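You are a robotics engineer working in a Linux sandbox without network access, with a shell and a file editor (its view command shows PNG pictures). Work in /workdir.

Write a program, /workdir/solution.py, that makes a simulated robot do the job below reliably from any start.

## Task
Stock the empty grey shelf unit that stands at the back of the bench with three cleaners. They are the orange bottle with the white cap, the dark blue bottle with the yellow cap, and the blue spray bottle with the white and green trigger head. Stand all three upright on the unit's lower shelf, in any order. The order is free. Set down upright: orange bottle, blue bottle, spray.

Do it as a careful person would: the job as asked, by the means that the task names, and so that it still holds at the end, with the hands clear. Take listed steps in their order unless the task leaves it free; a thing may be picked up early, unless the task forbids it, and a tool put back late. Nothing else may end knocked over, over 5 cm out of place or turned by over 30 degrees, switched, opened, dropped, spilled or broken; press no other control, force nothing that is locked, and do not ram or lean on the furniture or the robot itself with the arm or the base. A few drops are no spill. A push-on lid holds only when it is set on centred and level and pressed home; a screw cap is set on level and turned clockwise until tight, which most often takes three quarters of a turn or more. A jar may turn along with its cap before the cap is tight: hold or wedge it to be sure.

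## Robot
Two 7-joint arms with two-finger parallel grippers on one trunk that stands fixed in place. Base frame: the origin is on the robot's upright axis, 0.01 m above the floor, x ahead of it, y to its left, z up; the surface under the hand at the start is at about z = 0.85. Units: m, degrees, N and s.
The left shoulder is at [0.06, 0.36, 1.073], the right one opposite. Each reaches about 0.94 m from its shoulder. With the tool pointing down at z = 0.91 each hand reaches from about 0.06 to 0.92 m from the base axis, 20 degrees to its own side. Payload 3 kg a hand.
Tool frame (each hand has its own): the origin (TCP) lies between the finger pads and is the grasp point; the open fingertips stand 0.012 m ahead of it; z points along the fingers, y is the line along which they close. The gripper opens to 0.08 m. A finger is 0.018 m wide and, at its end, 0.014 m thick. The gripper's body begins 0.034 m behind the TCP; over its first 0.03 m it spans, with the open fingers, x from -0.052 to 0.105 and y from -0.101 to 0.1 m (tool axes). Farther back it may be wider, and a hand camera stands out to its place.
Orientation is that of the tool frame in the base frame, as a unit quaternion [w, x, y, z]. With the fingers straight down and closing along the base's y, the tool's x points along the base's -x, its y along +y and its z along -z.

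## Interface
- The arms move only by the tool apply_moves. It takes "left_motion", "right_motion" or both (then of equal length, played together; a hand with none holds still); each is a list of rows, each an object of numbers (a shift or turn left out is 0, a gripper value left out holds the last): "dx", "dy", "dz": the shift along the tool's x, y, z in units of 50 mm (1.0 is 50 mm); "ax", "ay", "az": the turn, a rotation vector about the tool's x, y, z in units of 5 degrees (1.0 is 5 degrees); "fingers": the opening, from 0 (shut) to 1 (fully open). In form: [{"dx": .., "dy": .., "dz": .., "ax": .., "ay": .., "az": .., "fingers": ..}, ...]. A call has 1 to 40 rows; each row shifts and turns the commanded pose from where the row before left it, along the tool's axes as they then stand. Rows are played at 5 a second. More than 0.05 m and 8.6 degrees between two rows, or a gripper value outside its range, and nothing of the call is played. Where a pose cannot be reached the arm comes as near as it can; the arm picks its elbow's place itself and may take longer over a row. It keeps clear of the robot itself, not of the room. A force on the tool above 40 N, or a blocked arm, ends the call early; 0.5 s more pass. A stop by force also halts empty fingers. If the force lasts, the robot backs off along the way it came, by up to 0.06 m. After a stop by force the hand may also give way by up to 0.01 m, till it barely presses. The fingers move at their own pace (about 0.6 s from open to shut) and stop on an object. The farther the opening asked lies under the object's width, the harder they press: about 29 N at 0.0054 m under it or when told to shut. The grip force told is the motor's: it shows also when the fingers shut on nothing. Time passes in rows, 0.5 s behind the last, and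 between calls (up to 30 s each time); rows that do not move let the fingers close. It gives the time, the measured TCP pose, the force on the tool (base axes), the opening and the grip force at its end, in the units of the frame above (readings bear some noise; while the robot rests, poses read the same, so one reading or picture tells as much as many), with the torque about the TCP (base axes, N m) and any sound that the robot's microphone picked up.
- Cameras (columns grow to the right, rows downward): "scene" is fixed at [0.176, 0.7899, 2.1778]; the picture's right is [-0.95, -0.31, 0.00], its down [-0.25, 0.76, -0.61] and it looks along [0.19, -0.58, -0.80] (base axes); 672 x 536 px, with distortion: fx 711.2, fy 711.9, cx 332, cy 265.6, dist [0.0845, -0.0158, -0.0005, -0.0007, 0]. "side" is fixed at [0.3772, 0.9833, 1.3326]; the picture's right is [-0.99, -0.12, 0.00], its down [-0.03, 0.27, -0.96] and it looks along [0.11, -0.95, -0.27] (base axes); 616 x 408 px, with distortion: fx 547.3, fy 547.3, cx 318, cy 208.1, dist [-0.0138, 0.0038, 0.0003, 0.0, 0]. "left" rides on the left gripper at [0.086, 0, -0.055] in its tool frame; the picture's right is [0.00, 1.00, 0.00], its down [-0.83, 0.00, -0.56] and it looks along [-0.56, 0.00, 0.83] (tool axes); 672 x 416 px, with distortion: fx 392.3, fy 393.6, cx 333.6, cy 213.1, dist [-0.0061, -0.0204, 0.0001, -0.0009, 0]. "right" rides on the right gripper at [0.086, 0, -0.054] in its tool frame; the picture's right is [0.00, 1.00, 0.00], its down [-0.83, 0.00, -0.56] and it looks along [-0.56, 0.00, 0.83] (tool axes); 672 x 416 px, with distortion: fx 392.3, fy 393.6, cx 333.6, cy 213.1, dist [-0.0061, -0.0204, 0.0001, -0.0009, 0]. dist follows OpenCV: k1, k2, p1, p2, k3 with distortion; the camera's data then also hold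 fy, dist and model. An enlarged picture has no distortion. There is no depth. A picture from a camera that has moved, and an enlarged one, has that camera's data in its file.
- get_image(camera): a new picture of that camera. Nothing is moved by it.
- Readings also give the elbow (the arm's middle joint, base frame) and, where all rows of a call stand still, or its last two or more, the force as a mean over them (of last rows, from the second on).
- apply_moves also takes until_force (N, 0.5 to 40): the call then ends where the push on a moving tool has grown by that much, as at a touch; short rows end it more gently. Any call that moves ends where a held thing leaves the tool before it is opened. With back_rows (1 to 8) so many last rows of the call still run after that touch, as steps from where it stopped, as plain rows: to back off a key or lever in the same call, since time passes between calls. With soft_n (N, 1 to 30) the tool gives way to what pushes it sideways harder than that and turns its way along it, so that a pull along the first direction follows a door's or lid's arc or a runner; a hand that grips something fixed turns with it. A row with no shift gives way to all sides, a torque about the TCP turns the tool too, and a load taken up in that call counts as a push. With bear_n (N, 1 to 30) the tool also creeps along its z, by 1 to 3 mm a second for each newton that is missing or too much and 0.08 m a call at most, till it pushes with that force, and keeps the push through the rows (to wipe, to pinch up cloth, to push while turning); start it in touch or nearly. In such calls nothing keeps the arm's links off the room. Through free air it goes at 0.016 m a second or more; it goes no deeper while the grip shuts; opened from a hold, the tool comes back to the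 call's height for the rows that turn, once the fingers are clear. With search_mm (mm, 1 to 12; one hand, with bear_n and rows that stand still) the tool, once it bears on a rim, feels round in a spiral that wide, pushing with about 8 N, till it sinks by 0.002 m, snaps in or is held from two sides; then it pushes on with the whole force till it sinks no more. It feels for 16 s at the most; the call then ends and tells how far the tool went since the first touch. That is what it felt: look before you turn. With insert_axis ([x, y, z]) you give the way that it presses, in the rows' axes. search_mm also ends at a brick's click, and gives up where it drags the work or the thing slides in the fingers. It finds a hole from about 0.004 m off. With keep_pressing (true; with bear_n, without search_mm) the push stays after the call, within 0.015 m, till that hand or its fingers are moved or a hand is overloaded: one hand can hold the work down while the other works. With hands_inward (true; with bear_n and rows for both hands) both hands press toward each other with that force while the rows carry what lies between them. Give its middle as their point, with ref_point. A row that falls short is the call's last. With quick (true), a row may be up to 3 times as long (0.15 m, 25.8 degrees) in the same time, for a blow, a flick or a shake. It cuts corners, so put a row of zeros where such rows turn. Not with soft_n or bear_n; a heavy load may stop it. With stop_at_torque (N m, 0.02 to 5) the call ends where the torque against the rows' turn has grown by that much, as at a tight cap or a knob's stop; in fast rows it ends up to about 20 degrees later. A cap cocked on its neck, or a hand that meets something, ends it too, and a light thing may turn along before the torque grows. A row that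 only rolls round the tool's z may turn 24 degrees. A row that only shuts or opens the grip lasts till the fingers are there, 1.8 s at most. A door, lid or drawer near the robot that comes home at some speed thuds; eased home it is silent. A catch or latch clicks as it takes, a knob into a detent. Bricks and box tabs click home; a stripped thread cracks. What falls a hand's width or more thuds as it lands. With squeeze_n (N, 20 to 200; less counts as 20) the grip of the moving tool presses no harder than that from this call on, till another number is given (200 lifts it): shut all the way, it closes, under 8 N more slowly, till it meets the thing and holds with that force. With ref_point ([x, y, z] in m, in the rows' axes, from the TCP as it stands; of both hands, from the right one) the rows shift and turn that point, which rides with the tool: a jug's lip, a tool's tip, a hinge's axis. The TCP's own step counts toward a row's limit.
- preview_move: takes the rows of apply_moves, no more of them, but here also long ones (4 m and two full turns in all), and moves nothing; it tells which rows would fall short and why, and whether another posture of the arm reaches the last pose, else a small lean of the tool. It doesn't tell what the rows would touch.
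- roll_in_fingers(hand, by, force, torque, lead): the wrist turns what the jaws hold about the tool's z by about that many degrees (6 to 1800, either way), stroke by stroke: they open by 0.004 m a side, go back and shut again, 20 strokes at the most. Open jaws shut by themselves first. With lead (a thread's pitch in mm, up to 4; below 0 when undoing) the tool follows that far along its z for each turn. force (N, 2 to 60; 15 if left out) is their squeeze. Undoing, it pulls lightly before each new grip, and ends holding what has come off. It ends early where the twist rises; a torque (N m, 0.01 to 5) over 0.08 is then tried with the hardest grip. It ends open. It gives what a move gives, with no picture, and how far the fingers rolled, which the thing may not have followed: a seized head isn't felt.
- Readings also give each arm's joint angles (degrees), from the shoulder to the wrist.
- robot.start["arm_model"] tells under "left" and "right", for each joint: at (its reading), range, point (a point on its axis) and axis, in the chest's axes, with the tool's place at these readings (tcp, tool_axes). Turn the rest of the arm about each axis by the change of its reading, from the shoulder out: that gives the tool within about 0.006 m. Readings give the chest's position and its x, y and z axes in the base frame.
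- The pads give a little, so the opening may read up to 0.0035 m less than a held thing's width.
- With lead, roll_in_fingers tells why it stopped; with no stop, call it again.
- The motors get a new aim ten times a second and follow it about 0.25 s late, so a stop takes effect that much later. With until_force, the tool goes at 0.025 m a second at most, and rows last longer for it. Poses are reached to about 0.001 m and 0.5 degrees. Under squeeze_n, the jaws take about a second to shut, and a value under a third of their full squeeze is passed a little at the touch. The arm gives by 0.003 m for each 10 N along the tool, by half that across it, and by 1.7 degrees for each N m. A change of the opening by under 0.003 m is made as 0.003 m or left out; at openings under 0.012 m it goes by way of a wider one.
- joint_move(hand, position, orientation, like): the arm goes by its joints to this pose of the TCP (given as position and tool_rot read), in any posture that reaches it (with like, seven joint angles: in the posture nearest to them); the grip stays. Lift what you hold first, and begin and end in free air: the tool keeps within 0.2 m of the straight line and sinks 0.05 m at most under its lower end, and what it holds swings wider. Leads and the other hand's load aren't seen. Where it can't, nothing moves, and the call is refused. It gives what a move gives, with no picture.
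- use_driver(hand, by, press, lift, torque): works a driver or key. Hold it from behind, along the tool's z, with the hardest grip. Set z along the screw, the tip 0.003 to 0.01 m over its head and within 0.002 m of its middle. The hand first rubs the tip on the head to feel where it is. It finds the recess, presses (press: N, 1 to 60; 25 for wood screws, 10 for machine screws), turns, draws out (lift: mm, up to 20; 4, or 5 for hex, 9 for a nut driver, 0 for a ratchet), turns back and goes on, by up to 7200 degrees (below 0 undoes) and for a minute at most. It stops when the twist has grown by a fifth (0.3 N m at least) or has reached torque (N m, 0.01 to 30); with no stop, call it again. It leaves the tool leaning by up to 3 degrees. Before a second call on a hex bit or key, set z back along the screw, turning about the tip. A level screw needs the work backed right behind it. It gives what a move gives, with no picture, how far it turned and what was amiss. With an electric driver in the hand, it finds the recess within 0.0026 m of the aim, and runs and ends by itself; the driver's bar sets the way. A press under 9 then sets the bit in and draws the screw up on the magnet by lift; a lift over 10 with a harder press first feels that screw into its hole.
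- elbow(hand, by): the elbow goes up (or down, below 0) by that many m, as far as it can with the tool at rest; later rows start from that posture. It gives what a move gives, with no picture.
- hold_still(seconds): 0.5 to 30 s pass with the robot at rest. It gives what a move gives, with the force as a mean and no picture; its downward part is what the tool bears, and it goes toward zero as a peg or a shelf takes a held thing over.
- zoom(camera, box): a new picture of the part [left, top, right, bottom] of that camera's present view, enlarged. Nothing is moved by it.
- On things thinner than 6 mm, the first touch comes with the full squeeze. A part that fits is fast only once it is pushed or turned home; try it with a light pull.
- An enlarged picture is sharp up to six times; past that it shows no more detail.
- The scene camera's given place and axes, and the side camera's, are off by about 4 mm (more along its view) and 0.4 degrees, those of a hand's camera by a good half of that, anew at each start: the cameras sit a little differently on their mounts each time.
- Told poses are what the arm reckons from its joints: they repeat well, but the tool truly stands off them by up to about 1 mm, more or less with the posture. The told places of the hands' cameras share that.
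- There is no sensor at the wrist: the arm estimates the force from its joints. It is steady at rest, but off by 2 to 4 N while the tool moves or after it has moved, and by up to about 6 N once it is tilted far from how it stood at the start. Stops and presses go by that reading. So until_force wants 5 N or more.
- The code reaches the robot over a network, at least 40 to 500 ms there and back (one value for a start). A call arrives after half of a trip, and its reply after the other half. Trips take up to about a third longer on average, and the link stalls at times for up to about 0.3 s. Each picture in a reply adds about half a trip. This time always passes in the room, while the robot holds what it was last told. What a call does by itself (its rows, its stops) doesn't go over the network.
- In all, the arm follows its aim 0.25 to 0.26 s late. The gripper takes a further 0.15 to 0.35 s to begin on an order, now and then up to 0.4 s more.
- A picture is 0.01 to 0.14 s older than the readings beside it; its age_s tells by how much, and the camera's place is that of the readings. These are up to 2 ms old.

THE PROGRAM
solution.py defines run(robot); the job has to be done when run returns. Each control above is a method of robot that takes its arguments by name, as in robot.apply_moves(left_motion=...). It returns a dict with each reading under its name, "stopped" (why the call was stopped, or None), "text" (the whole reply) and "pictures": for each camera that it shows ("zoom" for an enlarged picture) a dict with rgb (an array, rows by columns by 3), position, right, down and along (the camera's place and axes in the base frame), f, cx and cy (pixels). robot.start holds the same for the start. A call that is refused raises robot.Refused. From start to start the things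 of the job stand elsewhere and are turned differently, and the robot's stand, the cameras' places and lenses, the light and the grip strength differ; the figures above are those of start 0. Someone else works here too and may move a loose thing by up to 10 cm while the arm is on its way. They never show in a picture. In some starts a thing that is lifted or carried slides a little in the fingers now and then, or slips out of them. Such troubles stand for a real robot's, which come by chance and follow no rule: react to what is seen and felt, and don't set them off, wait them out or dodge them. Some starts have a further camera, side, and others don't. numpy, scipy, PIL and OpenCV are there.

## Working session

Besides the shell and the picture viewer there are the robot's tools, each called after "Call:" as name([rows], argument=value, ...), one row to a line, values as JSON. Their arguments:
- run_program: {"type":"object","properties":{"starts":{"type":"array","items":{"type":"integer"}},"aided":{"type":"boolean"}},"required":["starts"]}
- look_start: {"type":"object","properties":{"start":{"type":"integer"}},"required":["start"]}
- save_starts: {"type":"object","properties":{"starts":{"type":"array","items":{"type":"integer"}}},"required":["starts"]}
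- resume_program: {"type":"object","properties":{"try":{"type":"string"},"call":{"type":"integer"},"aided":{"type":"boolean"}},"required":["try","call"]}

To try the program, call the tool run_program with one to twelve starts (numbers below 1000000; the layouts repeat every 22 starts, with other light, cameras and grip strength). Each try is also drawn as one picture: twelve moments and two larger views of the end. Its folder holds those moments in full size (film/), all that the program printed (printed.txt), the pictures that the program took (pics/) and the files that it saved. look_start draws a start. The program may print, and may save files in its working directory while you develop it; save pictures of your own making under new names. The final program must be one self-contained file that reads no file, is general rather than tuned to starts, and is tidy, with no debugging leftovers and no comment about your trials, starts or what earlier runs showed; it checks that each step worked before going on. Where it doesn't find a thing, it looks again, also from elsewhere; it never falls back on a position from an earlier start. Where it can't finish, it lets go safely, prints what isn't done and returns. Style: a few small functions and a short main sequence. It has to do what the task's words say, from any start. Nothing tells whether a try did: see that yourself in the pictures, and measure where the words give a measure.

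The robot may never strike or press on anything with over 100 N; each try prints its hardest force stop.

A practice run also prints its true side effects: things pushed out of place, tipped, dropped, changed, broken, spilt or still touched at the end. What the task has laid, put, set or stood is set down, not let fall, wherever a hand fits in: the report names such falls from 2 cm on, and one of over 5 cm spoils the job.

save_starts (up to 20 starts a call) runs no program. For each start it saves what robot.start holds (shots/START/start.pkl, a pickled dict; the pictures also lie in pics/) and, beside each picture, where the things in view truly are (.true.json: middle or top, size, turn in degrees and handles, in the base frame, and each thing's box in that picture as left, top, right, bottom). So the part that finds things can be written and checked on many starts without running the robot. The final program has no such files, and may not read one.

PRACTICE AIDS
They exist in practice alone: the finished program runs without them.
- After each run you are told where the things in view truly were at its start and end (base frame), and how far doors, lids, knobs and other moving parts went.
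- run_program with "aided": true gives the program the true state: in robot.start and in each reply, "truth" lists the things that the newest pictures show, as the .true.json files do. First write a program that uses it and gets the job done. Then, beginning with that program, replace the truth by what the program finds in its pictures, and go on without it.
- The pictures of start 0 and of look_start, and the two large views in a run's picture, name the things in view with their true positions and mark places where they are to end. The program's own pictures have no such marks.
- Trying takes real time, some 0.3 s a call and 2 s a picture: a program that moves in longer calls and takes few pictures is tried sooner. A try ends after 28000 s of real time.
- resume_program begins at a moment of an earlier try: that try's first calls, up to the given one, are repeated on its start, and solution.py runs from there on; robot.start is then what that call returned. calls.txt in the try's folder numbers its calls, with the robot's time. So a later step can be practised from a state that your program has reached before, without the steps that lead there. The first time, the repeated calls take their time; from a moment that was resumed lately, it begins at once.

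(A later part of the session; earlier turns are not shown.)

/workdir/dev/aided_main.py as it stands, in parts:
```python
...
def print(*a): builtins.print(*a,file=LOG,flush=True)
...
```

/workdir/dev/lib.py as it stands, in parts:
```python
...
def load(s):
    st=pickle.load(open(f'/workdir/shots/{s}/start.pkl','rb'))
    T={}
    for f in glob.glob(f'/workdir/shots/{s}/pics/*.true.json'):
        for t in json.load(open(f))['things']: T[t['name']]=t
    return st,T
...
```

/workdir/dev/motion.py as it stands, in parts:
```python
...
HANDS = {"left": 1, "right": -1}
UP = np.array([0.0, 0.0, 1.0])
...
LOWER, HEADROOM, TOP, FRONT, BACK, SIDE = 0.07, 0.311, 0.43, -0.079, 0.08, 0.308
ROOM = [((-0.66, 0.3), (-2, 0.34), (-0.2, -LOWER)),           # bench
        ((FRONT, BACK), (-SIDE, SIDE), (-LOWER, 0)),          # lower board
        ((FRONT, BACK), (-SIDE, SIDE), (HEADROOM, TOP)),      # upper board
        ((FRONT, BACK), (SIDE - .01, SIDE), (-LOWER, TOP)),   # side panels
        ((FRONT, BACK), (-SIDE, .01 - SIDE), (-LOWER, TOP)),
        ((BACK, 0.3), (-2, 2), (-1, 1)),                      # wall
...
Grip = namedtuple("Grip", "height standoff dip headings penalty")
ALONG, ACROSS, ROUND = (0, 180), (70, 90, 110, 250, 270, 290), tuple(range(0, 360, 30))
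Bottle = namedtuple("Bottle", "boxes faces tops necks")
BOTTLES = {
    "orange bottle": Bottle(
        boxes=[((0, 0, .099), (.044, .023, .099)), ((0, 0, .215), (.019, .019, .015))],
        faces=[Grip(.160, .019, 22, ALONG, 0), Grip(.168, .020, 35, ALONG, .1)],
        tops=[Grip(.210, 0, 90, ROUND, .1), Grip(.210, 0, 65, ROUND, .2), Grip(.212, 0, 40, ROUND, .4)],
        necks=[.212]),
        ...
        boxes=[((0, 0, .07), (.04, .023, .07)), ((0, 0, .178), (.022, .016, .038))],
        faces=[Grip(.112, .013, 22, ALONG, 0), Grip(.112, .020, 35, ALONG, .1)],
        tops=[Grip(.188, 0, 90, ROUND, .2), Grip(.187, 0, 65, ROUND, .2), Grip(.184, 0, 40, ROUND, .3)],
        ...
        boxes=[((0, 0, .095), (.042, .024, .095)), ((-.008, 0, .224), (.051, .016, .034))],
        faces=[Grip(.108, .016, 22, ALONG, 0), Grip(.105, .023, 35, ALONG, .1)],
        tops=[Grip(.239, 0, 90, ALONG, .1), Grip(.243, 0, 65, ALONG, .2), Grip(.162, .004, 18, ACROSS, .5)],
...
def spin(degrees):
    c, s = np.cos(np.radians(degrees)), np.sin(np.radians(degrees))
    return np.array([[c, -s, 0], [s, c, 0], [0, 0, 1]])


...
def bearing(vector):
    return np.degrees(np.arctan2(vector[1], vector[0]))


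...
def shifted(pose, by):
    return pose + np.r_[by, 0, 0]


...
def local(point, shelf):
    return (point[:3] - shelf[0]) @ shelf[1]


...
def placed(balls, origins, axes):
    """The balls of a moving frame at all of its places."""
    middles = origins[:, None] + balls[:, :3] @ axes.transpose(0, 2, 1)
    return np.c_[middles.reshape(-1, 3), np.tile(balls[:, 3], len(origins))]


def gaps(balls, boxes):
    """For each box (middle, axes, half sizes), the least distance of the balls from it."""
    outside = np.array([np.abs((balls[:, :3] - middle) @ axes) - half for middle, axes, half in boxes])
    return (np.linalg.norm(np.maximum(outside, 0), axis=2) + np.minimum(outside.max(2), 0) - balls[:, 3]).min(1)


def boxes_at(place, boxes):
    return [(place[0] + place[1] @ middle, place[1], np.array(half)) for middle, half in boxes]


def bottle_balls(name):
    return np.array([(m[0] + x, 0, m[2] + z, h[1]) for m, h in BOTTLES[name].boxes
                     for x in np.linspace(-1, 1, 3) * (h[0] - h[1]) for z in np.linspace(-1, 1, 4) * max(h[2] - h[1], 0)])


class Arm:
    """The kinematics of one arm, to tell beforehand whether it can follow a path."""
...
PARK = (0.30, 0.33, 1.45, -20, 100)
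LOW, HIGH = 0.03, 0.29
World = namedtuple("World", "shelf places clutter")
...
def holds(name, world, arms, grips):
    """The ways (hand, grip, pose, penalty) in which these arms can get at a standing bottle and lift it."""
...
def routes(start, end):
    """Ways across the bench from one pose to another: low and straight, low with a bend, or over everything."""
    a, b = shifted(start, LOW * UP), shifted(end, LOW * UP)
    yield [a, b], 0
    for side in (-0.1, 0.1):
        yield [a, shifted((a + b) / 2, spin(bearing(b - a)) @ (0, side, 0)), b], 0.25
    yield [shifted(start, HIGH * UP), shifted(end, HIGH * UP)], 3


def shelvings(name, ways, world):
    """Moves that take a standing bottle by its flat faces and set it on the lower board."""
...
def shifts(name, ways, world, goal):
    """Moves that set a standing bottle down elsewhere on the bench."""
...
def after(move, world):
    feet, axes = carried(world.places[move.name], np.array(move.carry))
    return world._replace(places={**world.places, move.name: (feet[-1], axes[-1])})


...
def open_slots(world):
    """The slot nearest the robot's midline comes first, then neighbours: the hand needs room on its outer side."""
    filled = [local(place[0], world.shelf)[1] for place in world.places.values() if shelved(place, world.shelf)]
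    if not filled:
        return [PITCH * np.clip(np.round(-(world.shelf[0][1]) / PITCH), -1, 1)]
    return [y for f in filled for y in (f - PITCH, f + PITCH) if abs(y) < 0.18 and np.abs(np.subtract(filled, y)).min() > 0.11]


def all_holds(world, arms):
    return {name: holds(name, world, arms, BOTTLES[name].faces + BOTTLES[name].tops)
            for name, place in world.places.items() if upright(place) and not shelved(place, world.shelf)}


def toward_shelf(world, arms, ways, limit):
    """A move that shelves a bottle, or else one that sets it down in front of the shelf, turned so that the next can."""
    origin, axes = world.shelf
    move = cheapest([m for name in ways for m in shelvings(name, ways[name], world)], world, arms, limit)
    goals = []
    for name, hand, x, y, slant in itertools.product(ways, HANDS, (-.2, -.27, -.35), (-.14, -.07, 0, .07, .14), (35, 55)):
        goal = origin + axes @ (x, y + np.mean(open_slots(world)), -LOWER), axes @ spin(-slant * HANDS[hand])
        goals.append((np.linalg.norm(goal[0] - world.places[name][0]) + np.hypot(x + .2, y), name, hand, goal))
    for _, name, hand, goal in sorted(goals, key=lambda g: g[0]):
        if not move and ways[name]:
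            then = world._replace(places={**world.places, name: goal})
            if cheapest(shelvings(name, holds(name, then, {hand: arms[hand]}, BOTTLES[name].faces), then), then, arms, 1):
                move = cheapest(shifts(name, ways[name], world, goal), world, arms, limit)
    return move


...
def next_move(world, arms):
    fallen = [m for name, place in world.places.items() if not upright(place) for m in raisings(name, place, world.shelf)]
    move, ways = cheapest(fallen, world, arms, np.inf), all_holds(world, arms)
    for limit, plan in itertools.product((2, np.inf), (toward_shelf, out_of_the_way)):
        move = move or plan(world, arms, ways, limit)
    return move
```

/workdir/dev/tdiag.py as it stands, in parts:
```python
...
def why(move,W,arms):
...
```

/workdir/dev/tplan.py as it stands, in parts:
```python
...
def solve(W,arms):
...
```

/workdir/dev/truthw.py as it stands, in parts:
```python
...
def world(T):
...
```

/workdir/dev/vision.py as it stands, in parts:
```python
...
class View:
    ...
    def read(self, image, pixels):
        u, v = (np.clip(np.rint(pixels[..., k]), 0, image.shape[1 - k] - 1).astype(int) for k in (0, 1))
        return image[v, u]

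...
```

```bash
cd /workdir/dev; cat tplan.py; echo ------; cat tdiag.py; echo ------; cat t4.py; echo -----; cat truthw.py; echo -----; cat lib.py; echo -----; cat data.py; echo ------; cat tbot.py; echo -----; cat mos.py; ls ../runs; ls ../shots
```

```text
import sys,time
from lib import load
from motion import *
from truthw import world
def solve(W,arms):
    out=[]; t0=time.time(); ok=False
    while len(out)<10:
        if all(shelved(p,W.shelf) for p in W.places.values()): ok=True; break
        m=next_move(W,arms)
        if not m: out.append('FAIL'); break
        up=upright(W.places[m.name]); W=after(m,W); c=m.carry; p=W.places[m.name]
        out.append(f"{m.name[:3]}/{m.hand[0]}/{'S%.2f'%local(p[0],W.shelf)[1] if shelved(p,W.shelf) else 'sh' if up else 'UP'} h{c[0][3]:.0f}>{c[-1][3]:.0f} d{c[0][4]:.0f}{' HIGH' if m.cost>3 else ''}")
    return ok,len(out),f'{time.time()-t0:.0f}s '+' | '.join(out)
if __name__=='__main__':
  for s in map(int,sys.argv[1:]):
    st,T=load(s); print(s,*solve(World(*world(T)),{h:Arm(st,h) for h in HANDS})[1:],flush=True)
------
import sys,inspect,collections
from lib import load
import motion
from motion import *
from truthw import world
SRC=inspect.getsourcelines(motion)[0]
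def why(move,W,arms):
    res={}
    def tracer(frame,event,arg):
        if frame.f_code.co_name not in('works','follow'): return None
        frame.f_trace_lines=False
        def loc(fr,ev,a):
            if ev=='return':
                L=fr.f_locals
                if fr.f_code.co_name=='follow':
                    if a is None: res['ik']=('reach' if 'room' not in L or np.linalg.norm(L['error'])>=0.002 or L['room'].min()>=6 else 'j%d'%(L['room'].argmin()+1))+'@%d'%(10*len(L['track'])//len(L['poses']))
                elif a: res['r']='OK'
                elif 'ik' in res: res['r']=res['ik']
                elif 'links' in L: g=gaps(L['links'],L['things']); res['r']='links%d %.0f'%(g.argmin(),g.min()*1000) if g.min()<L['margin'] else 'otherarm' if gaps(np.vstack([L['body'],L['links']]),L['other_arm']).min()<=0 else 'base'
                elif 'body' in L: g=gaps(L['body'],L['things']); res['r']='body%d %.0f'%(g.argmin(),g.min()*1000)
                elif 'come' in L: res['r']='own' if 'upright' not in SRC[fr.f_lineno-2] else 'palm'
                else: res['r']='load%d'%(1+(gaps(L['load'],L['things'][1:])-np.minimum(L['margin'],L['at_rest']-.003)).argmin())
            return loc
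        return loc
    sys.settrace(tracer); works(move,W,arms); sys.settrace(None); return res['r']
if __name__=='__main__':
    st,T=load(int(sys.argv[1])); W=World(*world(T)); arms={h:Arm(st,h) for h in HANDS}
    for n in sys.argv[2:]:
        print(n,local(W.places[n][0],W.shelf))
        for hand in HANDS:
            for g in BOTTLES[n].faces+BOTTLES[n].tops:
                for take in [t for t in (grip_pose(W.places[n][0],natural(bearing(W.places[n][1][:,0])+a,hand),g) for a in g.headings) if in_range(t,hand)]:
                    print(' ',hand,g.height,g.dip,round(take[3]),why(Move(n,hand,[take,shifted(take,LOW*UP),take],0),W,arms))
------
from tdiag import *
from tplan import solve
st,T=load(4); W=World(*world(T)); arms={h:Arm(st,h) for h in HANDS}
print({n:(local(p[0],W.shelf).round(2),round(bearing(p[1][:,0]))) for n,p in W.places.items()},local(W.clutter[0][0],W.shelf))
ways=all_holds(W,arms)
for n in ways: print(n,[(h[0],g.dip,round(t[3])) for h,g,t,_ in ways[n]])
for n in ways:
    W1=W._replace(places={n:W.places[n]}); print(n,solve(W1,arms))
C=collections.Counter()
for m in shelvings('spray',ways['spray'],W): C[why(m,W,arms)]+=1
print(C)
-----
import numpy as np
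from motion import spin,UP
NAMES={'orange bottle':'bathroom cleaner bottle','blue bottle':'toilet gel bottle','spray':'glass cleaner spray'}
def heading_of(R): return np.degrees(np.arctan2(R[1,0],R[0,0]))
def world(T):
    s=T['lower display shelf']; shelf=(np.array(s['top']),spin(s['yaw']+90))
    places={}
    for n,m in NAMES.items():
        t=T[m]; R=spin(t['yaw']); p=np.array([*t['centre'][:2],t['foot_top_z'][0]])
        if n=='spray': p=p+R[:,0]*0.0085
        places[n]=(p,R)
    b=T['boxed bulb']
    return shelf,places,[(np.array(b['centre']),spin(b['yaw']),np.array(b['size'])/2)]
-----
import json,glob,pickle,numpy as np,cv2
def load(s):
    st=pickle.load(open(f'/workdir/shots/{s}/start.pkl','rb'))
    T={}
    for f in glob.glob(f'/workdir/shots/{s}/pics/*.true.json'):
        for t in json.load(open(f))['things']: T[t['name']]=t
    return st,T
def loadpic(path):
    p=json.load(open(path.replace('.png','.json')))
    p={k:(np.array(v) if isinstance(v,list) else v) for k,v in p.items()}
    p['rgb']=cv2.imread(path)[:,:,::-1].copy()
    return p
def project(p,P):
    P=np.atleast_2d(P)-p['position']
    z=P@p['along']; x=P@p['right']/z; y=P@p['down']/z
    if 'dist' in p:
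        k1,k2,p1,p2,k3=p['dist']; r=x*x+y*y; g=1+k1*r+k2*r*r+k3*r**3
        x,y=x*g+2*p1*x*y+p2*(r+2*x*x),y*g+p1*(r+2*y*y)+2*p2*x*y
    return np.stack([p['cx']+p['f']*x,p['cy']+p.get('fy',p['f'])*y],-1)
def ray(p,uv):
    uv=np.atleast_2d(np.array(uv,float))
    K=np.array([[p['f'],0,p['cx']],[0,p.get('fy',p['f']),p['cy']],[0,0,1]])
    n=cv2.undistortPoints(uv[:,None],K,np.array(p.get('dist',np.zeros(5)),float))[:,0]
    d=n[:,:1]*p['right']+n[:,1:]*p['down']+p['along']
    return d/np.linalg.norm(d,axis=1,keepdims=True)
def shelf_frame(T):
    s=T['lower display shelf']; a=np.radians(s['yaw']+90)
    R=np.array([[np.cos(a),-np.sin(a),0],[np.sin(a),np.cos(a),0],[0,0,1]])
    return np.array(s['top']),R
def rect(p,o,u,v,ur,vr,res=0.0005,grid=0.02):
    s,z=np.meshgrid(np.arange(ur[0],ur[1],res),np.arange(vr[1],vr[0],-res))
    P=np.array(o)+s[...,None]*np.array(u)+z[...,None]*np.array(v)
    uv=project(p,P.reshape(-1,3)).reshape(*s.shape,2).astype(np.float32)
    im=cv2.remap(p['rgb'],uv[...,0],uv[...,1],cv2.INTER_CUBIC)[:,:,::-1].copy()
    for g in np.arange(np.ceil(vr[0]/grid),vr[1]/grid)*grid:
        k=int(round((vr[1]-g)/res)); cv2.line(im,(0,k),(im.shape[1],k),(0,255,255) if abs(g)<1e-6 else (120,120,120),1); cv2.putText(im,f'{g*1000:.0f}',(2,k-2),0,0.4,(0,0,255))
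    for g in np.arange(np.ceil(ur[0]/grid),ur[1]/grid)*grid:
        k=int(round((g-ur[0])/res)); cv2.line(im,(k,0),(k,im.shape[0]),(0,255,255) if abs(g)<1e-6 else (120,120,120),1); cv2.putText(im,f'{g*1000:.0f}',(k+2,12),0,0.4,(0,0,255))
    return im
-----
import glob,re,numpy as np
from lib import *
from truthw import world,heading_of
def sets():
    out=[]
    for d in sorted(glob.glob('/workdir/runs/00[89]_start*'),key=lambda d:int(d.split('start')[1])):
        s=int(d.split('start')[1])
        f=[p for p in sorted(glob.glob(d+'/pics/*.png')) if re.search(r'(left|right)\.png',p) and '/000_' not in p][:4]
        out.append((s,f))
    return out
def truth(s): return world(load(s)[1])
------
import sys,time
from data import *
from vision import *
np.set_printoptions(precision=1,suppress=True,linewidth=150)
for s,fs in sets():
    shelf,places,cl=truth(s); t0=time.time()
    views=[View(p,white_of(p)) for p in map(loadpic,fs)]
    sh,q=find_shelf(views); out=[]
    for n in places:
        F=find_bottle(views,n,sh)
        if not F: out.append(n[:3]+' none'); continue
        a,l,st,pl=F[0]; ly=[f for f in F if not f[2]]; other=[f[0] for f in F if np.linalg.norm(f[3][0]-places[n][0])>0.03]
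        out.append(f"{n[:3]} {'S' if st else 'L'} {(pl[0]-places[n][0])[:2]*1000} {(heading_of(pl[1])-heading_of(places[n][1])+90)%180-90:3.0f} q{a:.2f} l{l:.2f} o{max(other+[0]):.2f}")
    print(s,f'{time.time()-t0:.0f}s',' | '.join(out),flush=True)
-----
import sys,cv2,numpy as np
def mosaic(ims,cols,w=672,h=416):
    ims=[cv2.resize(i,(w,h),interpolation=cv2.INTER_AREA) for i in ims]
    while len(ims)%cols: ims.append(np.zeros_like(ims[0]))
    return np.vstack([np.hstack(ims[i:i+cols]) for i in range(0,len(ims),cols)])
if __name__=='__main__':
    cols=int(sys.argv[1]); w=int(sys.argv[2])
    ims=[cv2.imread(f) for f in sys.argv[3:]]
    cv2.imwrite('/workdir/dev/a.png',mosaic(ims,cols,w,int(w*ims[0].shape[0]/ims[0].shape[1])))
003_start0
004_start10
004_start7
005_start13
005_start2
006_start15
007_start1
007_start3
008_start0
008_start12
008_start13
008_start14
008_start15
008_start2
008_start3
008_start5
008_start6
008_start7
008_start8
008_start9
009_start1
009_start10
009_start11
009_start16
009_start17
009_start18
009_start19
009_start20
009_start21
009_start4
0
1
10
1001
11
12
123456
13
14
15
16
17
18
19
2
20
20003
21
22
23
24
25
26
27
28
29
3
30
31
32
33
34
345678
35
36
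37
38
39
4
5
5002
6
7
70004
777777
8
9
999998
```

View /workdir/start0/pics/000_scene.png

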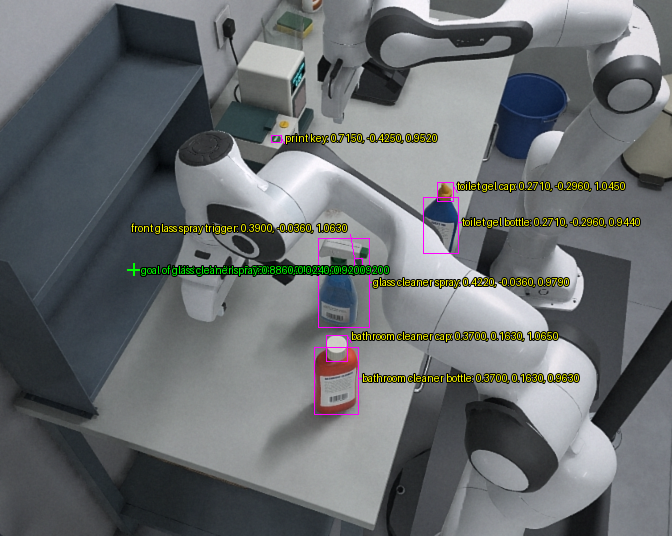

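```bash
cd /workdir/dev; export OMP_NUM_THREADS=1; timeout 500 python t4.py; python tdiag.py 4 spray "orange bottle" "blue bottle"
```

```text
{'orange bottle': (array([-0.48,  0.15, -0.07]), 54), 'blue bottle': (array([-0.37, -0.31, -0.07]), 107), 'spray': (array([-0.15, -0.05, -0.07]), -96)} [-0.20271139 -0.24607538 -0.012     ]
orange bottle [('l', 22, 54), ('l', 22, -126), ('l', 35, 54), ('l', 35, -126), ('l', 90, 54), ('l', 90, -126), ('l', 90, -96), ('l', 90, -66), ('l', 90, -36), ('l', 90, -6), ('l', 90, 24), ('l', 65, 54), ('l', 65, -126), ('l', 65, -96), ('l', 65, -66), ('l', 65, -36), ('l', 65, -6), ('l', 65, 24), ('l', 40, 54), ('l', 40, -126), ('l', 40, -96), ('l', 40, 24), ('r', 65, 54), ('r', 65, 84), ('r', 65, 114), ('r', 65, 24), ('r', 40, 54), ('r', 40, 84), ('r', 40, 114), ('r', 40, 24)]
blue bottle [('l', 22, -73), ('l', 35, -73), ('l', 65, -103), ('l', 65, -73), ('l', 40, -103), ('l', 40, -73), ('l', 40, -43), ('r', 90, 107), ('r', 90, -73), ('r', 90, -43), ('r', 90, -13), ('r', 90, 17), ('r', 90, 47), ('r', 90, 77), ('r', 65, 107), ('r', 65, -73), ('r', 65, -43), ('r', 65, -13), ('r', 65, 17), ('r', 65, 47), ('r', 65, 77), ('r', 40, 107), ('r', 40, -43), ('r', 40, 47), ('r', 40, 77)]
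spray []
orange bottle (True, 1, '1s ora/l/S0.00 h54>-2 d22')
blue bottle (True, 1, '1s blu/l/S0.00 h-73>-42 d22')
spray (False, 1, '0s FAIL')
Counter()
spray [-0.15066329 -0.04822474 -0.07      ]
  left 0.108 22 -96 body3 -6
  left 0.105 35 -96 body3 12
  left 0.239 90 -96 body2 -34
  left 0.243 65 -96 body2 -24
  left 0.162 18 -26 body10 -2
  left 0.162 18 -6 j6@3
  left 0.162 18 14 j7@3
  right 0.108 22 84 body8 -36
  right 0.105 35 84 body8 -51
  right 0.239 90 84 body2 -34
  right 0.243 65 84 body2 -24
  right 0.162 18 -26 body10 -2
  right 0.162 18 -6 j7@3
  right 0.162 18 14 j7@3
orange bottle [-0.47795944  0.15277361 -0.07      ]
  left 0.16 22 54 OK
  left 0.16 22 -126 OK
  left 0.168 35 54 OK
  left 0.168 35 -126 OK
  left 0.21 90 54 OK
  left 0.21 90 -126 OK
  left 0.21 90 -96 OK
  left 0.21 90 -66 OK
  left 0.21 90 -36 OK
  left 0.21 90 -6 OK
  left 0.21 90 24 OK
  left 0.21 65 54 OK
  left 0.21 65 -126 OK
  left 0.21 65 -96 OK
  left 0.21 65 -66 OK
  left 0.21 65 -36 OK
  left 0.21 65 -6 OK
  left 0.21 65 24 OK
  left 0.212 40 54 OK
  left 0.212 40 -126 OK
  left 0.212 40 -96 OK
  left 0.212 40 -66 j4@3
  left 0.212 40 -36 j4@2
  left 0.212 40 -6 j4@3
  left 0.212 40 24 OK
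  right 0.16 22 54 j6@3
  right 0.168 35 54 j6@4
  right 0.21 90 54 otherarm
  right 0.21 90 84 otherarm
  right 0.21 90 114 otherarm
  right 0.21 90 -66 j7@2
  right 0.21 90 -36 otherarm
  right 0.21 90 -6 otherarm
  right 0.21 90 24 otherarm
  right 0.21 65 54 OK
  right 0.21 65 84 OK
  right 0.21 65 114 OK
  right 0.21 65 -66 j7@2
  right 0.21 65 -36 j7@3
  right 0.21 65 -6 otherarm
  right 0.21 65 24 OK
  right 0.212 40 54 OK
  right 0.212 40 84 OK
  right 0.212 40 114 OK
  right 0.212 40 -66 reach@3
  right 0.212 40 -36 otherarm
  right 0.212 40 -6 otherarm
  right 0.212 40 24 OK
blue bottle [-0.37101834 -0.30924003 -0.07      ]
  left 0.112 22 -73 OK
  left 0.112 35 -73 OK
  left 0.188 90 -133 reach@2
  left 0.188 90 -103 reach@2
  left 0.188 90 -73 reach@2
  left 0.188 90 -43 reach@2
  left 0.188 90 -13 reach@2
  left 0.188 90 17 reach@2
  left 0.188 90 47 reach@2
  left 0.187 65 -133 reach@3
  left 0.187 65 -103 OK
  left 0.187 65 -73 OK
  left 0.187 65 -43 otherarm
  left 0.187 65 -13 otherarm
  left 0.187 65 17 reach@3
  left 0.187 65 47 reach@2
  left 0.184 40 -133 reach@3
  left 0.184 40 -103 OK
  left 0.184 40 -73 OK
  left 0.184 40 -43 OK
  left 0.184 40 -13 otherarm
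  left 0.184 40 17 reach@3
  left 0.184 40 47 reach@2
  right 0.112 22 107 body7 -24
  right 0.112 22 -73 j7@3
  right 0.112 35 107 body7 -24
  right 0.112 35 -73 j7@3
  right 0.188 90 107 OK
  right 0.188 90 -73 OK
  right 0.188 90 -43 OK
  right 0.188 90 -13 OK
  right 0.188 90 17 OK
  right 0.188 90 47 OK
  right 0.188 90 77 OK
  right 0.187 65 107 OK
  right 0.187 65 -73 OK
  right 0.187 65 -43 OK
  right 0.187 65 -13 OK
  right 0.187 65 17 OK
  right 0.187 65 47 OK
  right 0.187 65 77 OK
  right 0.184 40 107 OK
  right 0.184 40 -73 j7@3
  right 0.184 40 -43 OK
  right 0.184 40 -13 j4@3
  right 0.184 40 17 j4@3
  right 0.184 40 47 OK
  right 0.184 40 77 OK
```

Call:
look_start(start=4)

```text
time: 0.0
left_position: [0.5043, 0.2234, 1.2281]
left_tool_rot: [0.0, 0.0, 1.0, 0.0]
left_ft_force: [0.0, 0.0, 0.0]
left_torque: [0.0, 0.0, 0.0]
left_finger_gap: 0.08
left_grip_force: 0.1
left_joint angles: [7.0, -17.4, 8.6, 114.1, 2.6, 83.1, 14.8]
left_elbow: [0.0421, 0.35, 1.399]
right_position: [0.459, -0.1571, 1.2489]
right_tool_rot: [0.0, 0.0, 1.0, 0.0]
right_ft_force: [0.0, 0.0, 0.0]
right_torque: [0.0, 0.0, 0.0]
right_finger_gap: 0.08
right_grip_force: 0.1
right_joint angles: [15.8, -20.0, 9.1, 113.4, 3.1, 86.4, 24.1]
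right_elbow: [0.0261, -0.3562, 1.398]
chest position: [-0.0001, -0.0, 1.073]
chest axes: [[1.0, 0.0, 0.0], [0.0, 1.0, 0.0], [0.0, 0.0, 1.0]]
pictures: runs/011_start4/pics/000_scene.png, runs/011_start4/pics/000_right.png, runs/011_start4/pics/000_left.png, runs/011_start4/pics/000_side.png
```

View /workdir/runs/011_start4/pics/000_side.png

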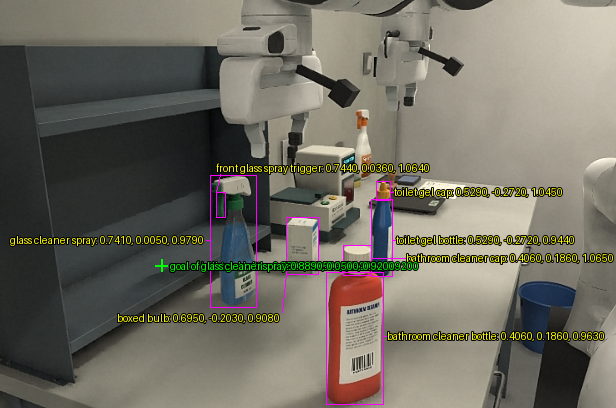

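```bash
cd /workdir/dev; export OMP_NUM_THREADS=1
python - <<'E'
import re
s=open('motion.py').read()
s=s.replace("ALONG, ACROSS, ROUND = (0, 180), (70, 90, 110, 250, 270, 290), tuple(range(0, 360, 30))",
"ALONG, ASKEW, ACROSS, ROUND = (0, 180), (-12, 12, 168, 192), (70, 90, 110, 250, 270, 290), tuple(range(0, 360, 30))")
s=s.replace("Grip(.168, .020, 35, ALONG, .1)]","Grip(.168, .020, 35, ALONG, .1), Grip(.168, .020, 35, ASKEW, .4)]")
s=s.replace("Grip(.112, .020, 35, ALONG, .1)]","Grip(.112, .020, 35, ALONG, .1), Grip(.112, .020, 35, ASKEW, .4)]")
s=s.replace("Grip(.105, .023, 35, ALONG, .1)]","Grip(.105, .023, 35, ALONG, .1), Grip(.105, .023, 35, ASKEW, .4)]")
open('motion.py','w').write(s)
E
(timeout 550 python tplan.py 4 0 1 2 3 5 6 7 8 9 10 > o1.txt &  timeout 550 python tplan.py 11 12 13 14 15 16 17 18 19 20 21 > o2.txt; wait); cat o1.txt o2.txt
```

```text
4 3 5s spr/l/S-0.00 h-84>-32 d35 | ora/l/S-0.13 h42>-2 d35 | blu/l/S0.12 h-73>-22 d35
0 4 5s spr/r/S-0.00 h1>3 d22 | ora/l/S0.12 h33>-5 d35 | blu/l/sh h-118>-86 d40 | blu/r/S-0.12 h34>23 d35
1 5 6s spr/l/sh h-60>-107 d18 | spr/l/S0.13 h-49>-26 d35 | blu/r/S0.00 h79>2 d35 | ora/r/sh h-4>33 d90 | ora/r/S-0.12 h33>12 d35
2 5 8s ora/r/S-0.00 h102>31 d22 | spr/l/sh h-25>-38 d65 | spr/l/S0.12 h-38>-27 d22 | blu/r/sh h95>32 d90 | blu/r/S-0.12 h44>21 d35
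3 5 7s spr/l/sh h-30>41 d65 | spr/r/S-0.00 h41>50 d35 | ora/r/S-0.12 h66>30 d35 | blu/l/sh h-29>-29 d65 | blu/l/S0.12 h-41>-18 d35
5 5 7s spr/l/sh h-40>29 d65 | spr/r/S-0.00 h41>38 d35 | blu/r/S-0.12 h-20>-2 d22 | ora/l/sh h-73>-41 d90 | ora/l/S0.12 h-41>-20 d22
6 6 9s ora/l/sh h-84>-52 d22 | ora/l/S-0.00 h-52>-31 d22 | spr/r/sh h-22>-32 d65 | spr/l/S0.13 h-32>-21 d35 | blu/r/sh h57>58 d90 | blu/r/S-0.12 h46>27 d35
7 5 7s spr/r/S0.00 h81>33 d35 | ora/l/sh h-92>-36 d65 | ora/l/S0.12 h-36>-25 d35 | blu/r/sh h11>34 d90 | blu/r/S-0.12 h46>23 d35
8 6 10s spr/r/sh h5>36 d65 | spr/r/S-0.00 h36>35 d35 | blu/l/sh h-76>-34 d65 | blu/l/S0.12 h-34>-23 d35 | ora/r/sh h-6>36 d90 | ora/r/S-0.12 h36>25 d35
9 5 6s spr/l/sh h-33>-33 d90 | spr/l/S0.00 h-33>-32 d35 | ora/r/S-0.13 h76>16 d35 | blu/l/sh h-84>-63 d40 | blu/l/S0.13 h-33>-22 d35
10 5 10s ora/l/sh h-24>55 d90 | ora/r/S-0.12 h67>4 d35 | spr/l/S0.00 h-101>-44 d35 | blu/l/sh h36>-35 d90 | blu/l/S0.13 h-35>-14 d35
11 5 12s spr/l/sh h-77>-125 d90 | spr/r/S-0.12 h55>4 d35 | ora/l/S0.00 h-98>-24 d35 | blu/l/sh h-24>-35 d40 | blu/l/S0.12 h-35>-14 d22
12 5 7s spr/l/S-0.00 h-83>-42 d35 | blu/l/sh h-84>-53 d65 | blu/l/S0.12 h-65>-22 d35 | ora/r/sh h128>37 d22 | ora/r/S-0.13 h37>6 d35
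13 5 5s ora/l/S-0.00 h31>-10 d35 | spr/r/sh h32>-31 d65 | spr/l/S0.12 h-43>-20 d35 | blu/r/sh h-37>39 d90 | blu/r/S-0.12 h27>18 d35
14 6 9s spr/r/sh h-51>-32 d90 | spr/l/S-0.12 h-44>-41 d35 | ora/l/sh h22>-52 d90 | ora/l/S0.00 h-64>-21 d35 | blu/l/sh h-134>-22 d40 | blu/l/S0.13 h-52>-21 d35
15 3 3s ora/l/S0.00 h35>-2 d22 | spr/l/S0.13 h-100>-22 d35 | blu/r/S-0.12 h-73>6 d35
16 5 6s ora/l/S0.00 h36>1 d22 | spr/r/sh h66>40 d65 | spr/r/S-0.13 h40>29 d22 | blu/l/sh h-123>-30 d35 | blu/l/S0.12 h-30>1 d35
17 4 5s spr/r/S-0.00 h120>29 d35 | blu/l/S0.12 h-73>-29 d35 | ora/r/sh h-30>30 d90 | ora/r/S-0.12 h30>9 d35
18 5 8s spr/l/S0.00 h-120>-37 d35 | blu/l/sh h-133>-58 d35 | blu/l/S0.12 h-58>-27 d35 | ora/l/sh h-74>2 d65 | ora/r/S-0.12 h44>11 d35
19 5 7s spr/l/sh h5>-51 d65 | spr/l/S-0.00 h-63>-30 d35 | ora/l/S0.12 h30>0 d22 | blu/r/sh h4>39 d90 | blu/r/S-0.12 h51>28 d35
20 6 11s spr/r/sh h-11>-48 d90 | spr/l/S-0.00 h-48>-37 d35 | blu/l/sh h-44>42 d65 | blu/r/S-0.12 h42>21 d35 | ora/l/sh h-59>-28 d90 | ora/l/S0.12 h-40>-7 d35
21 6 7s spr/l/sh h-36>-28 d90 | spr/l/S-0.12 h-28>-27 d35 | ora/l/sh h-37>-28 d90 | ora/l/S0.00 h-40>-17 d35 | blu/l/sh h-25>-58 d65 | blu/l/S0.13 h-28>-17 d35
```

```bash
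cd /workdir/dev; export OMP_NUM_THREADS=1
python - <<'E'
s=open('motion.py').read()
s=s.replace("ASKEW, .4)","ASKEW, 2)")
s=s.replace("shifted(end, HIGH * UP)], 3","shifted(end, HIGH * UP)], 5")
s=s.replace("itertools.product((2, np.inf), (toward_shelf, out_of_the_way))","((2, toward_shelf), (5, toward_shelf), (5, out_of_the_way), (99, toward_shelf), (99, out_of_the_way))")
open('motion.py','w').write(s)
s=open('tplan.py').read()
s=s.replace("{' HIGH' if m.cost>3 else ''}","{' HIGH' if m.cost>5 else ' ASKEW' if m.cost>2 else ''}")
open('tplan.py','w').write(s)
E
cat > tpert.py <<'E'
import sys
from tplan import *
def perturbed(seed):
    rng=np.random.default_rng(seed); st,T=load(seed%22); W=World(*world(T))
    while True:
        n=list(W.places)[rng.integers(3)]; p=W.places[n]
        q=(p[0]+spin(rng.uniform(0,360))@(rng.uniform(.05,.1),0,0), p[1]@spin(rng.uniform(-25,25)))
        x,y,_=local(q[0],W.shelf)
        others=[b for o,a in W.places.items() if o!=n for b in boxes_at(a,BOTTLES[o].boxes)]+W.clutter+boxes_at(W.shelf,[(np.mean(s,1),np.ptp(s,axis=1)/2) for s in ROOM[1:]])
        if x>-0.61 and y<0.29 and gaps(placed(bottle_balls(n),q[0][None],q[1][None]),others).min()>0.02: break
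    return st,W._replace(places={**W.places,n:q}),n
if __name__=='__main__':
  for seed in range(*map(int,sys.argv[1:])):
    st,W,n=perturbed(seed); ok,k,t=solve(W,{h:Arm(st,h) for h in HANDS})
    print(seed,'OK' if ok else 'BAD',k,n,local(W.places[n][0],W.shelf)[:2].round(2),round(bearing(W.places[n][1][:,0])),t if not ok or 'HIGH' in t or 'ASK' in t else t.split()[0],flush=True)
E
(timeout 560 python tpert.py 0 200 2 > o1.txt &  timeout 560 python tpert.py 1 200 2 > o2.txt; wait); cat o1.txt o2.txt | wc -l; cat o1.txt o2.txt | grep -E "BAD|HIGH|ASK" | cut -c1-230
```

```text
82
4 OK 5 spray [-0.25 -0.05] -117 108s spr/l/sh h63>37 d90 | spr/r/S-0.00 h37>46 d35 | ora/l/S0.13 h54>-2 d35 | blu/r/sh h-73>7 d90 | blu/r/S-0.13 h-5>6 d35 HIGH
6 BAD 4 blue bottle [-0.6  0.1] 51 96s ora/l/sh h-84>-52 d22 | ora/l/S-0.00 h-52>-31 d22 | blu/l/S0.12 h51>-1 d35 | FAIL
28 BAD 5 blue bottle [-0.5  -0.02] 34 89s blu/l/sh h34>38 d65 | blu/r/S0.00 h38>37 d35 | ora/l/sh h-84>-32 d65 | ora/l/S0.13 h-32>-21 d35 | FAIL
40 OK 5 blue bottle [-0.43 -0.26] -155 46s spr/r/S0.00 h60>31 d35 | ora/l/sh h-44>-38 d90 | ora/l/S0.13 h-38>-27 d22 | blu/r/sh h25>5 d90 | blu/r/S-0.12 h-7>1 d35 ASKEW
48 OK 4 orange bottle [-0.54  0.11] 64 14s spr/l/S-0.00 h-84>-32 d35 ASKEW | blu/l/S0.12 h-73>-22 d35 | ora/r/sh h64>37 d90 | ora/r/S-0.13 h37>26 d35
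67 OK 6 blue bottle [-0.59  0.03] 57 136s spr/r/sh h10>53 d65 | spr/r/S0.12 h53>32 d35 | ora/r/sh h-4>33 d65 | ora/r/S-0.00 h33>32 d22 | blu/r/sh h57>-49 d90 | blu/r/S-0.13 h-37>2 d35 HIGH
```

```bash
cd /workdir/dev; export OMP_NUM_THREADS=1
cat > t4.py <<'E'
from tdiag import *
from tpert import perturbed
st,W,n=perturbed(int(sys.argv[1])); arms={h:Arm(st,h) for h in HANDS}
for k in range(int(sys.argv[2])): W=after(next_move(W,arms),W)
print({n:(local(p[0],W.shelf).round(2),round(bearing(p[1][:,0]))) for n,p in W.places.items()},local(W.clutter[0][0],W.shelf),W.shelf[0],bearing(W.shelf[1][:,0]))
ways=all_holds(W,arms)
for n in ways: print(n,[(h[0],g.dip,round(t[3])) for h,g,t,_ in ways[n]])
origin,axes=W.shelf
for n in ways:
  for hand in HANDS:
    C=collections.Counter()
    for x,y,slant in itertools.product((-.2,-.27,-.35),(-.14,-.07,0,.07,.14),(35,55)):
        goal = origin + axes @ (x, y + np.mean(open_slots(W)), -LOWER), axes @ spin(-slant * HANDS[hand])
        then=W._replace(places={**W.places,n:goal})
        ws=holds(n,then,{hand:arms[hand]},BOTTLES[n].faces[:2])
        if not ws: C['nohold']+=1
        r=[why(m,then,arms) for m in shelvings(n,ws,then) if m.cost<1]
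        C.update(r)
        if 'OK' in r: print('  goal',hand,x,y,slant,collections.Counter(why(m,W,arms) for m in shifts(n,ways[n],W,goal)).most_common(5))
    print(n,hand,C.most_common(12))
E
timeout 500 python t4.py 6 3
```

```text
{'orange bottle': (array([-0.01, -0.  ,  0.  ]), 149), 'blue bottle': (array([-0.01,  0.12,  0.  ]), -1), 'spray': (array([-0.39, -0.26, -0.07]), 158)} [-0.20003281 -0.26289138 -0.012     ] [0.905 0.011 0.922] 3.0000000000000004
spray [('l', 22, -22), ('l', 18, -112), ('l', 18, -92), ('r', 35, -34), ('r', 90, -22), ('r', 65, -22), ('r', 18, 68), ('r', 18, 88)]
spray left [('load8', 65), ('body9 -11', 40), ('body9 -27', 40), ('load1', 35), ('body9 6', 25), ('body9 -45', 25), ('reach@5', 21), ('nohold', 16), ('body9 5', 15), ('body9 -46', 15), ('j5@4', 6), ('j6@4', 6)]
spray right [('load8', 40), ('body8 4', 31), ('load1', 30), ('body4 -22', 28), ('body8 -0', 20), ('body8 -4', 20), ('body8 -8', 20), ('nohold', 18), ('body8 -18', 18), ('body4 -23', 18), ('body8 10', 11), ('body8 7', 11)]
```

```bash
cd /workdir/dev; export OMP_NUM_THREADS=1
python - <<'E'
s=open('motion.py').read()
s=s.replace("(-.14, -.07, 0, .07, .14), (35, 55)):","(-.14, -.07, 0, .07, .14), (35, 55, 15)):")
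s=s.replace("    yield [shifted(start, HIGH * UP), shifted(end, HIGH * UP)], 5","    for lift, risk in ((0.095, 0.5), (0.29, 5)):\n        yield [shifted(start, lift * UP), shifted(end, lift * UP)], risk")
s=s.replace("LOW, HIGH = 0.03, 0.29","LOW = 0.03")
open('motion.py','w').write(s)
E
(for s in 6 28 4; do timeout 280 python tpert.py $s $((s+1)); done > o1.txt &  for s in 40 67; do timeout 280 python tpert.py $s $((s+1)); done > o2.txt; wait); cat o1.txt o2.txt | cut -c1-230
```

```text
6 OK 5 blue bottle [-0.6  0.1] 51 11s
28 OK 5 blue bottle [-0.5  -0.02] 34 8s
4 OK 5 spray [-0.25 -0.05] -117 75s spr/l/sh h63>37 d90 | spr/r/S-0.00 h37>46 d35 | ora/l/S0.13 h54>-2 d35 | blu/l/sh h-73>5 d65 | blu/r/S-0.13 h-7>6 d35 ASKEW
40 OK 5 blue bottle [-0.43 -0.26] -155 10s
67 OK 6 blue bottle [-0.59  0.03] 57 246s spr/r/sh h10>53 d65 | spr/r/S0.12 h53>32 d35 | ora/r/sh h-4>33 d65 | ora/r/S-0.00 h33>32 d22 | blu/r/sh h57>-49 d90 | blu/r/S-0.13 h-37>2 d35 HIGH
```

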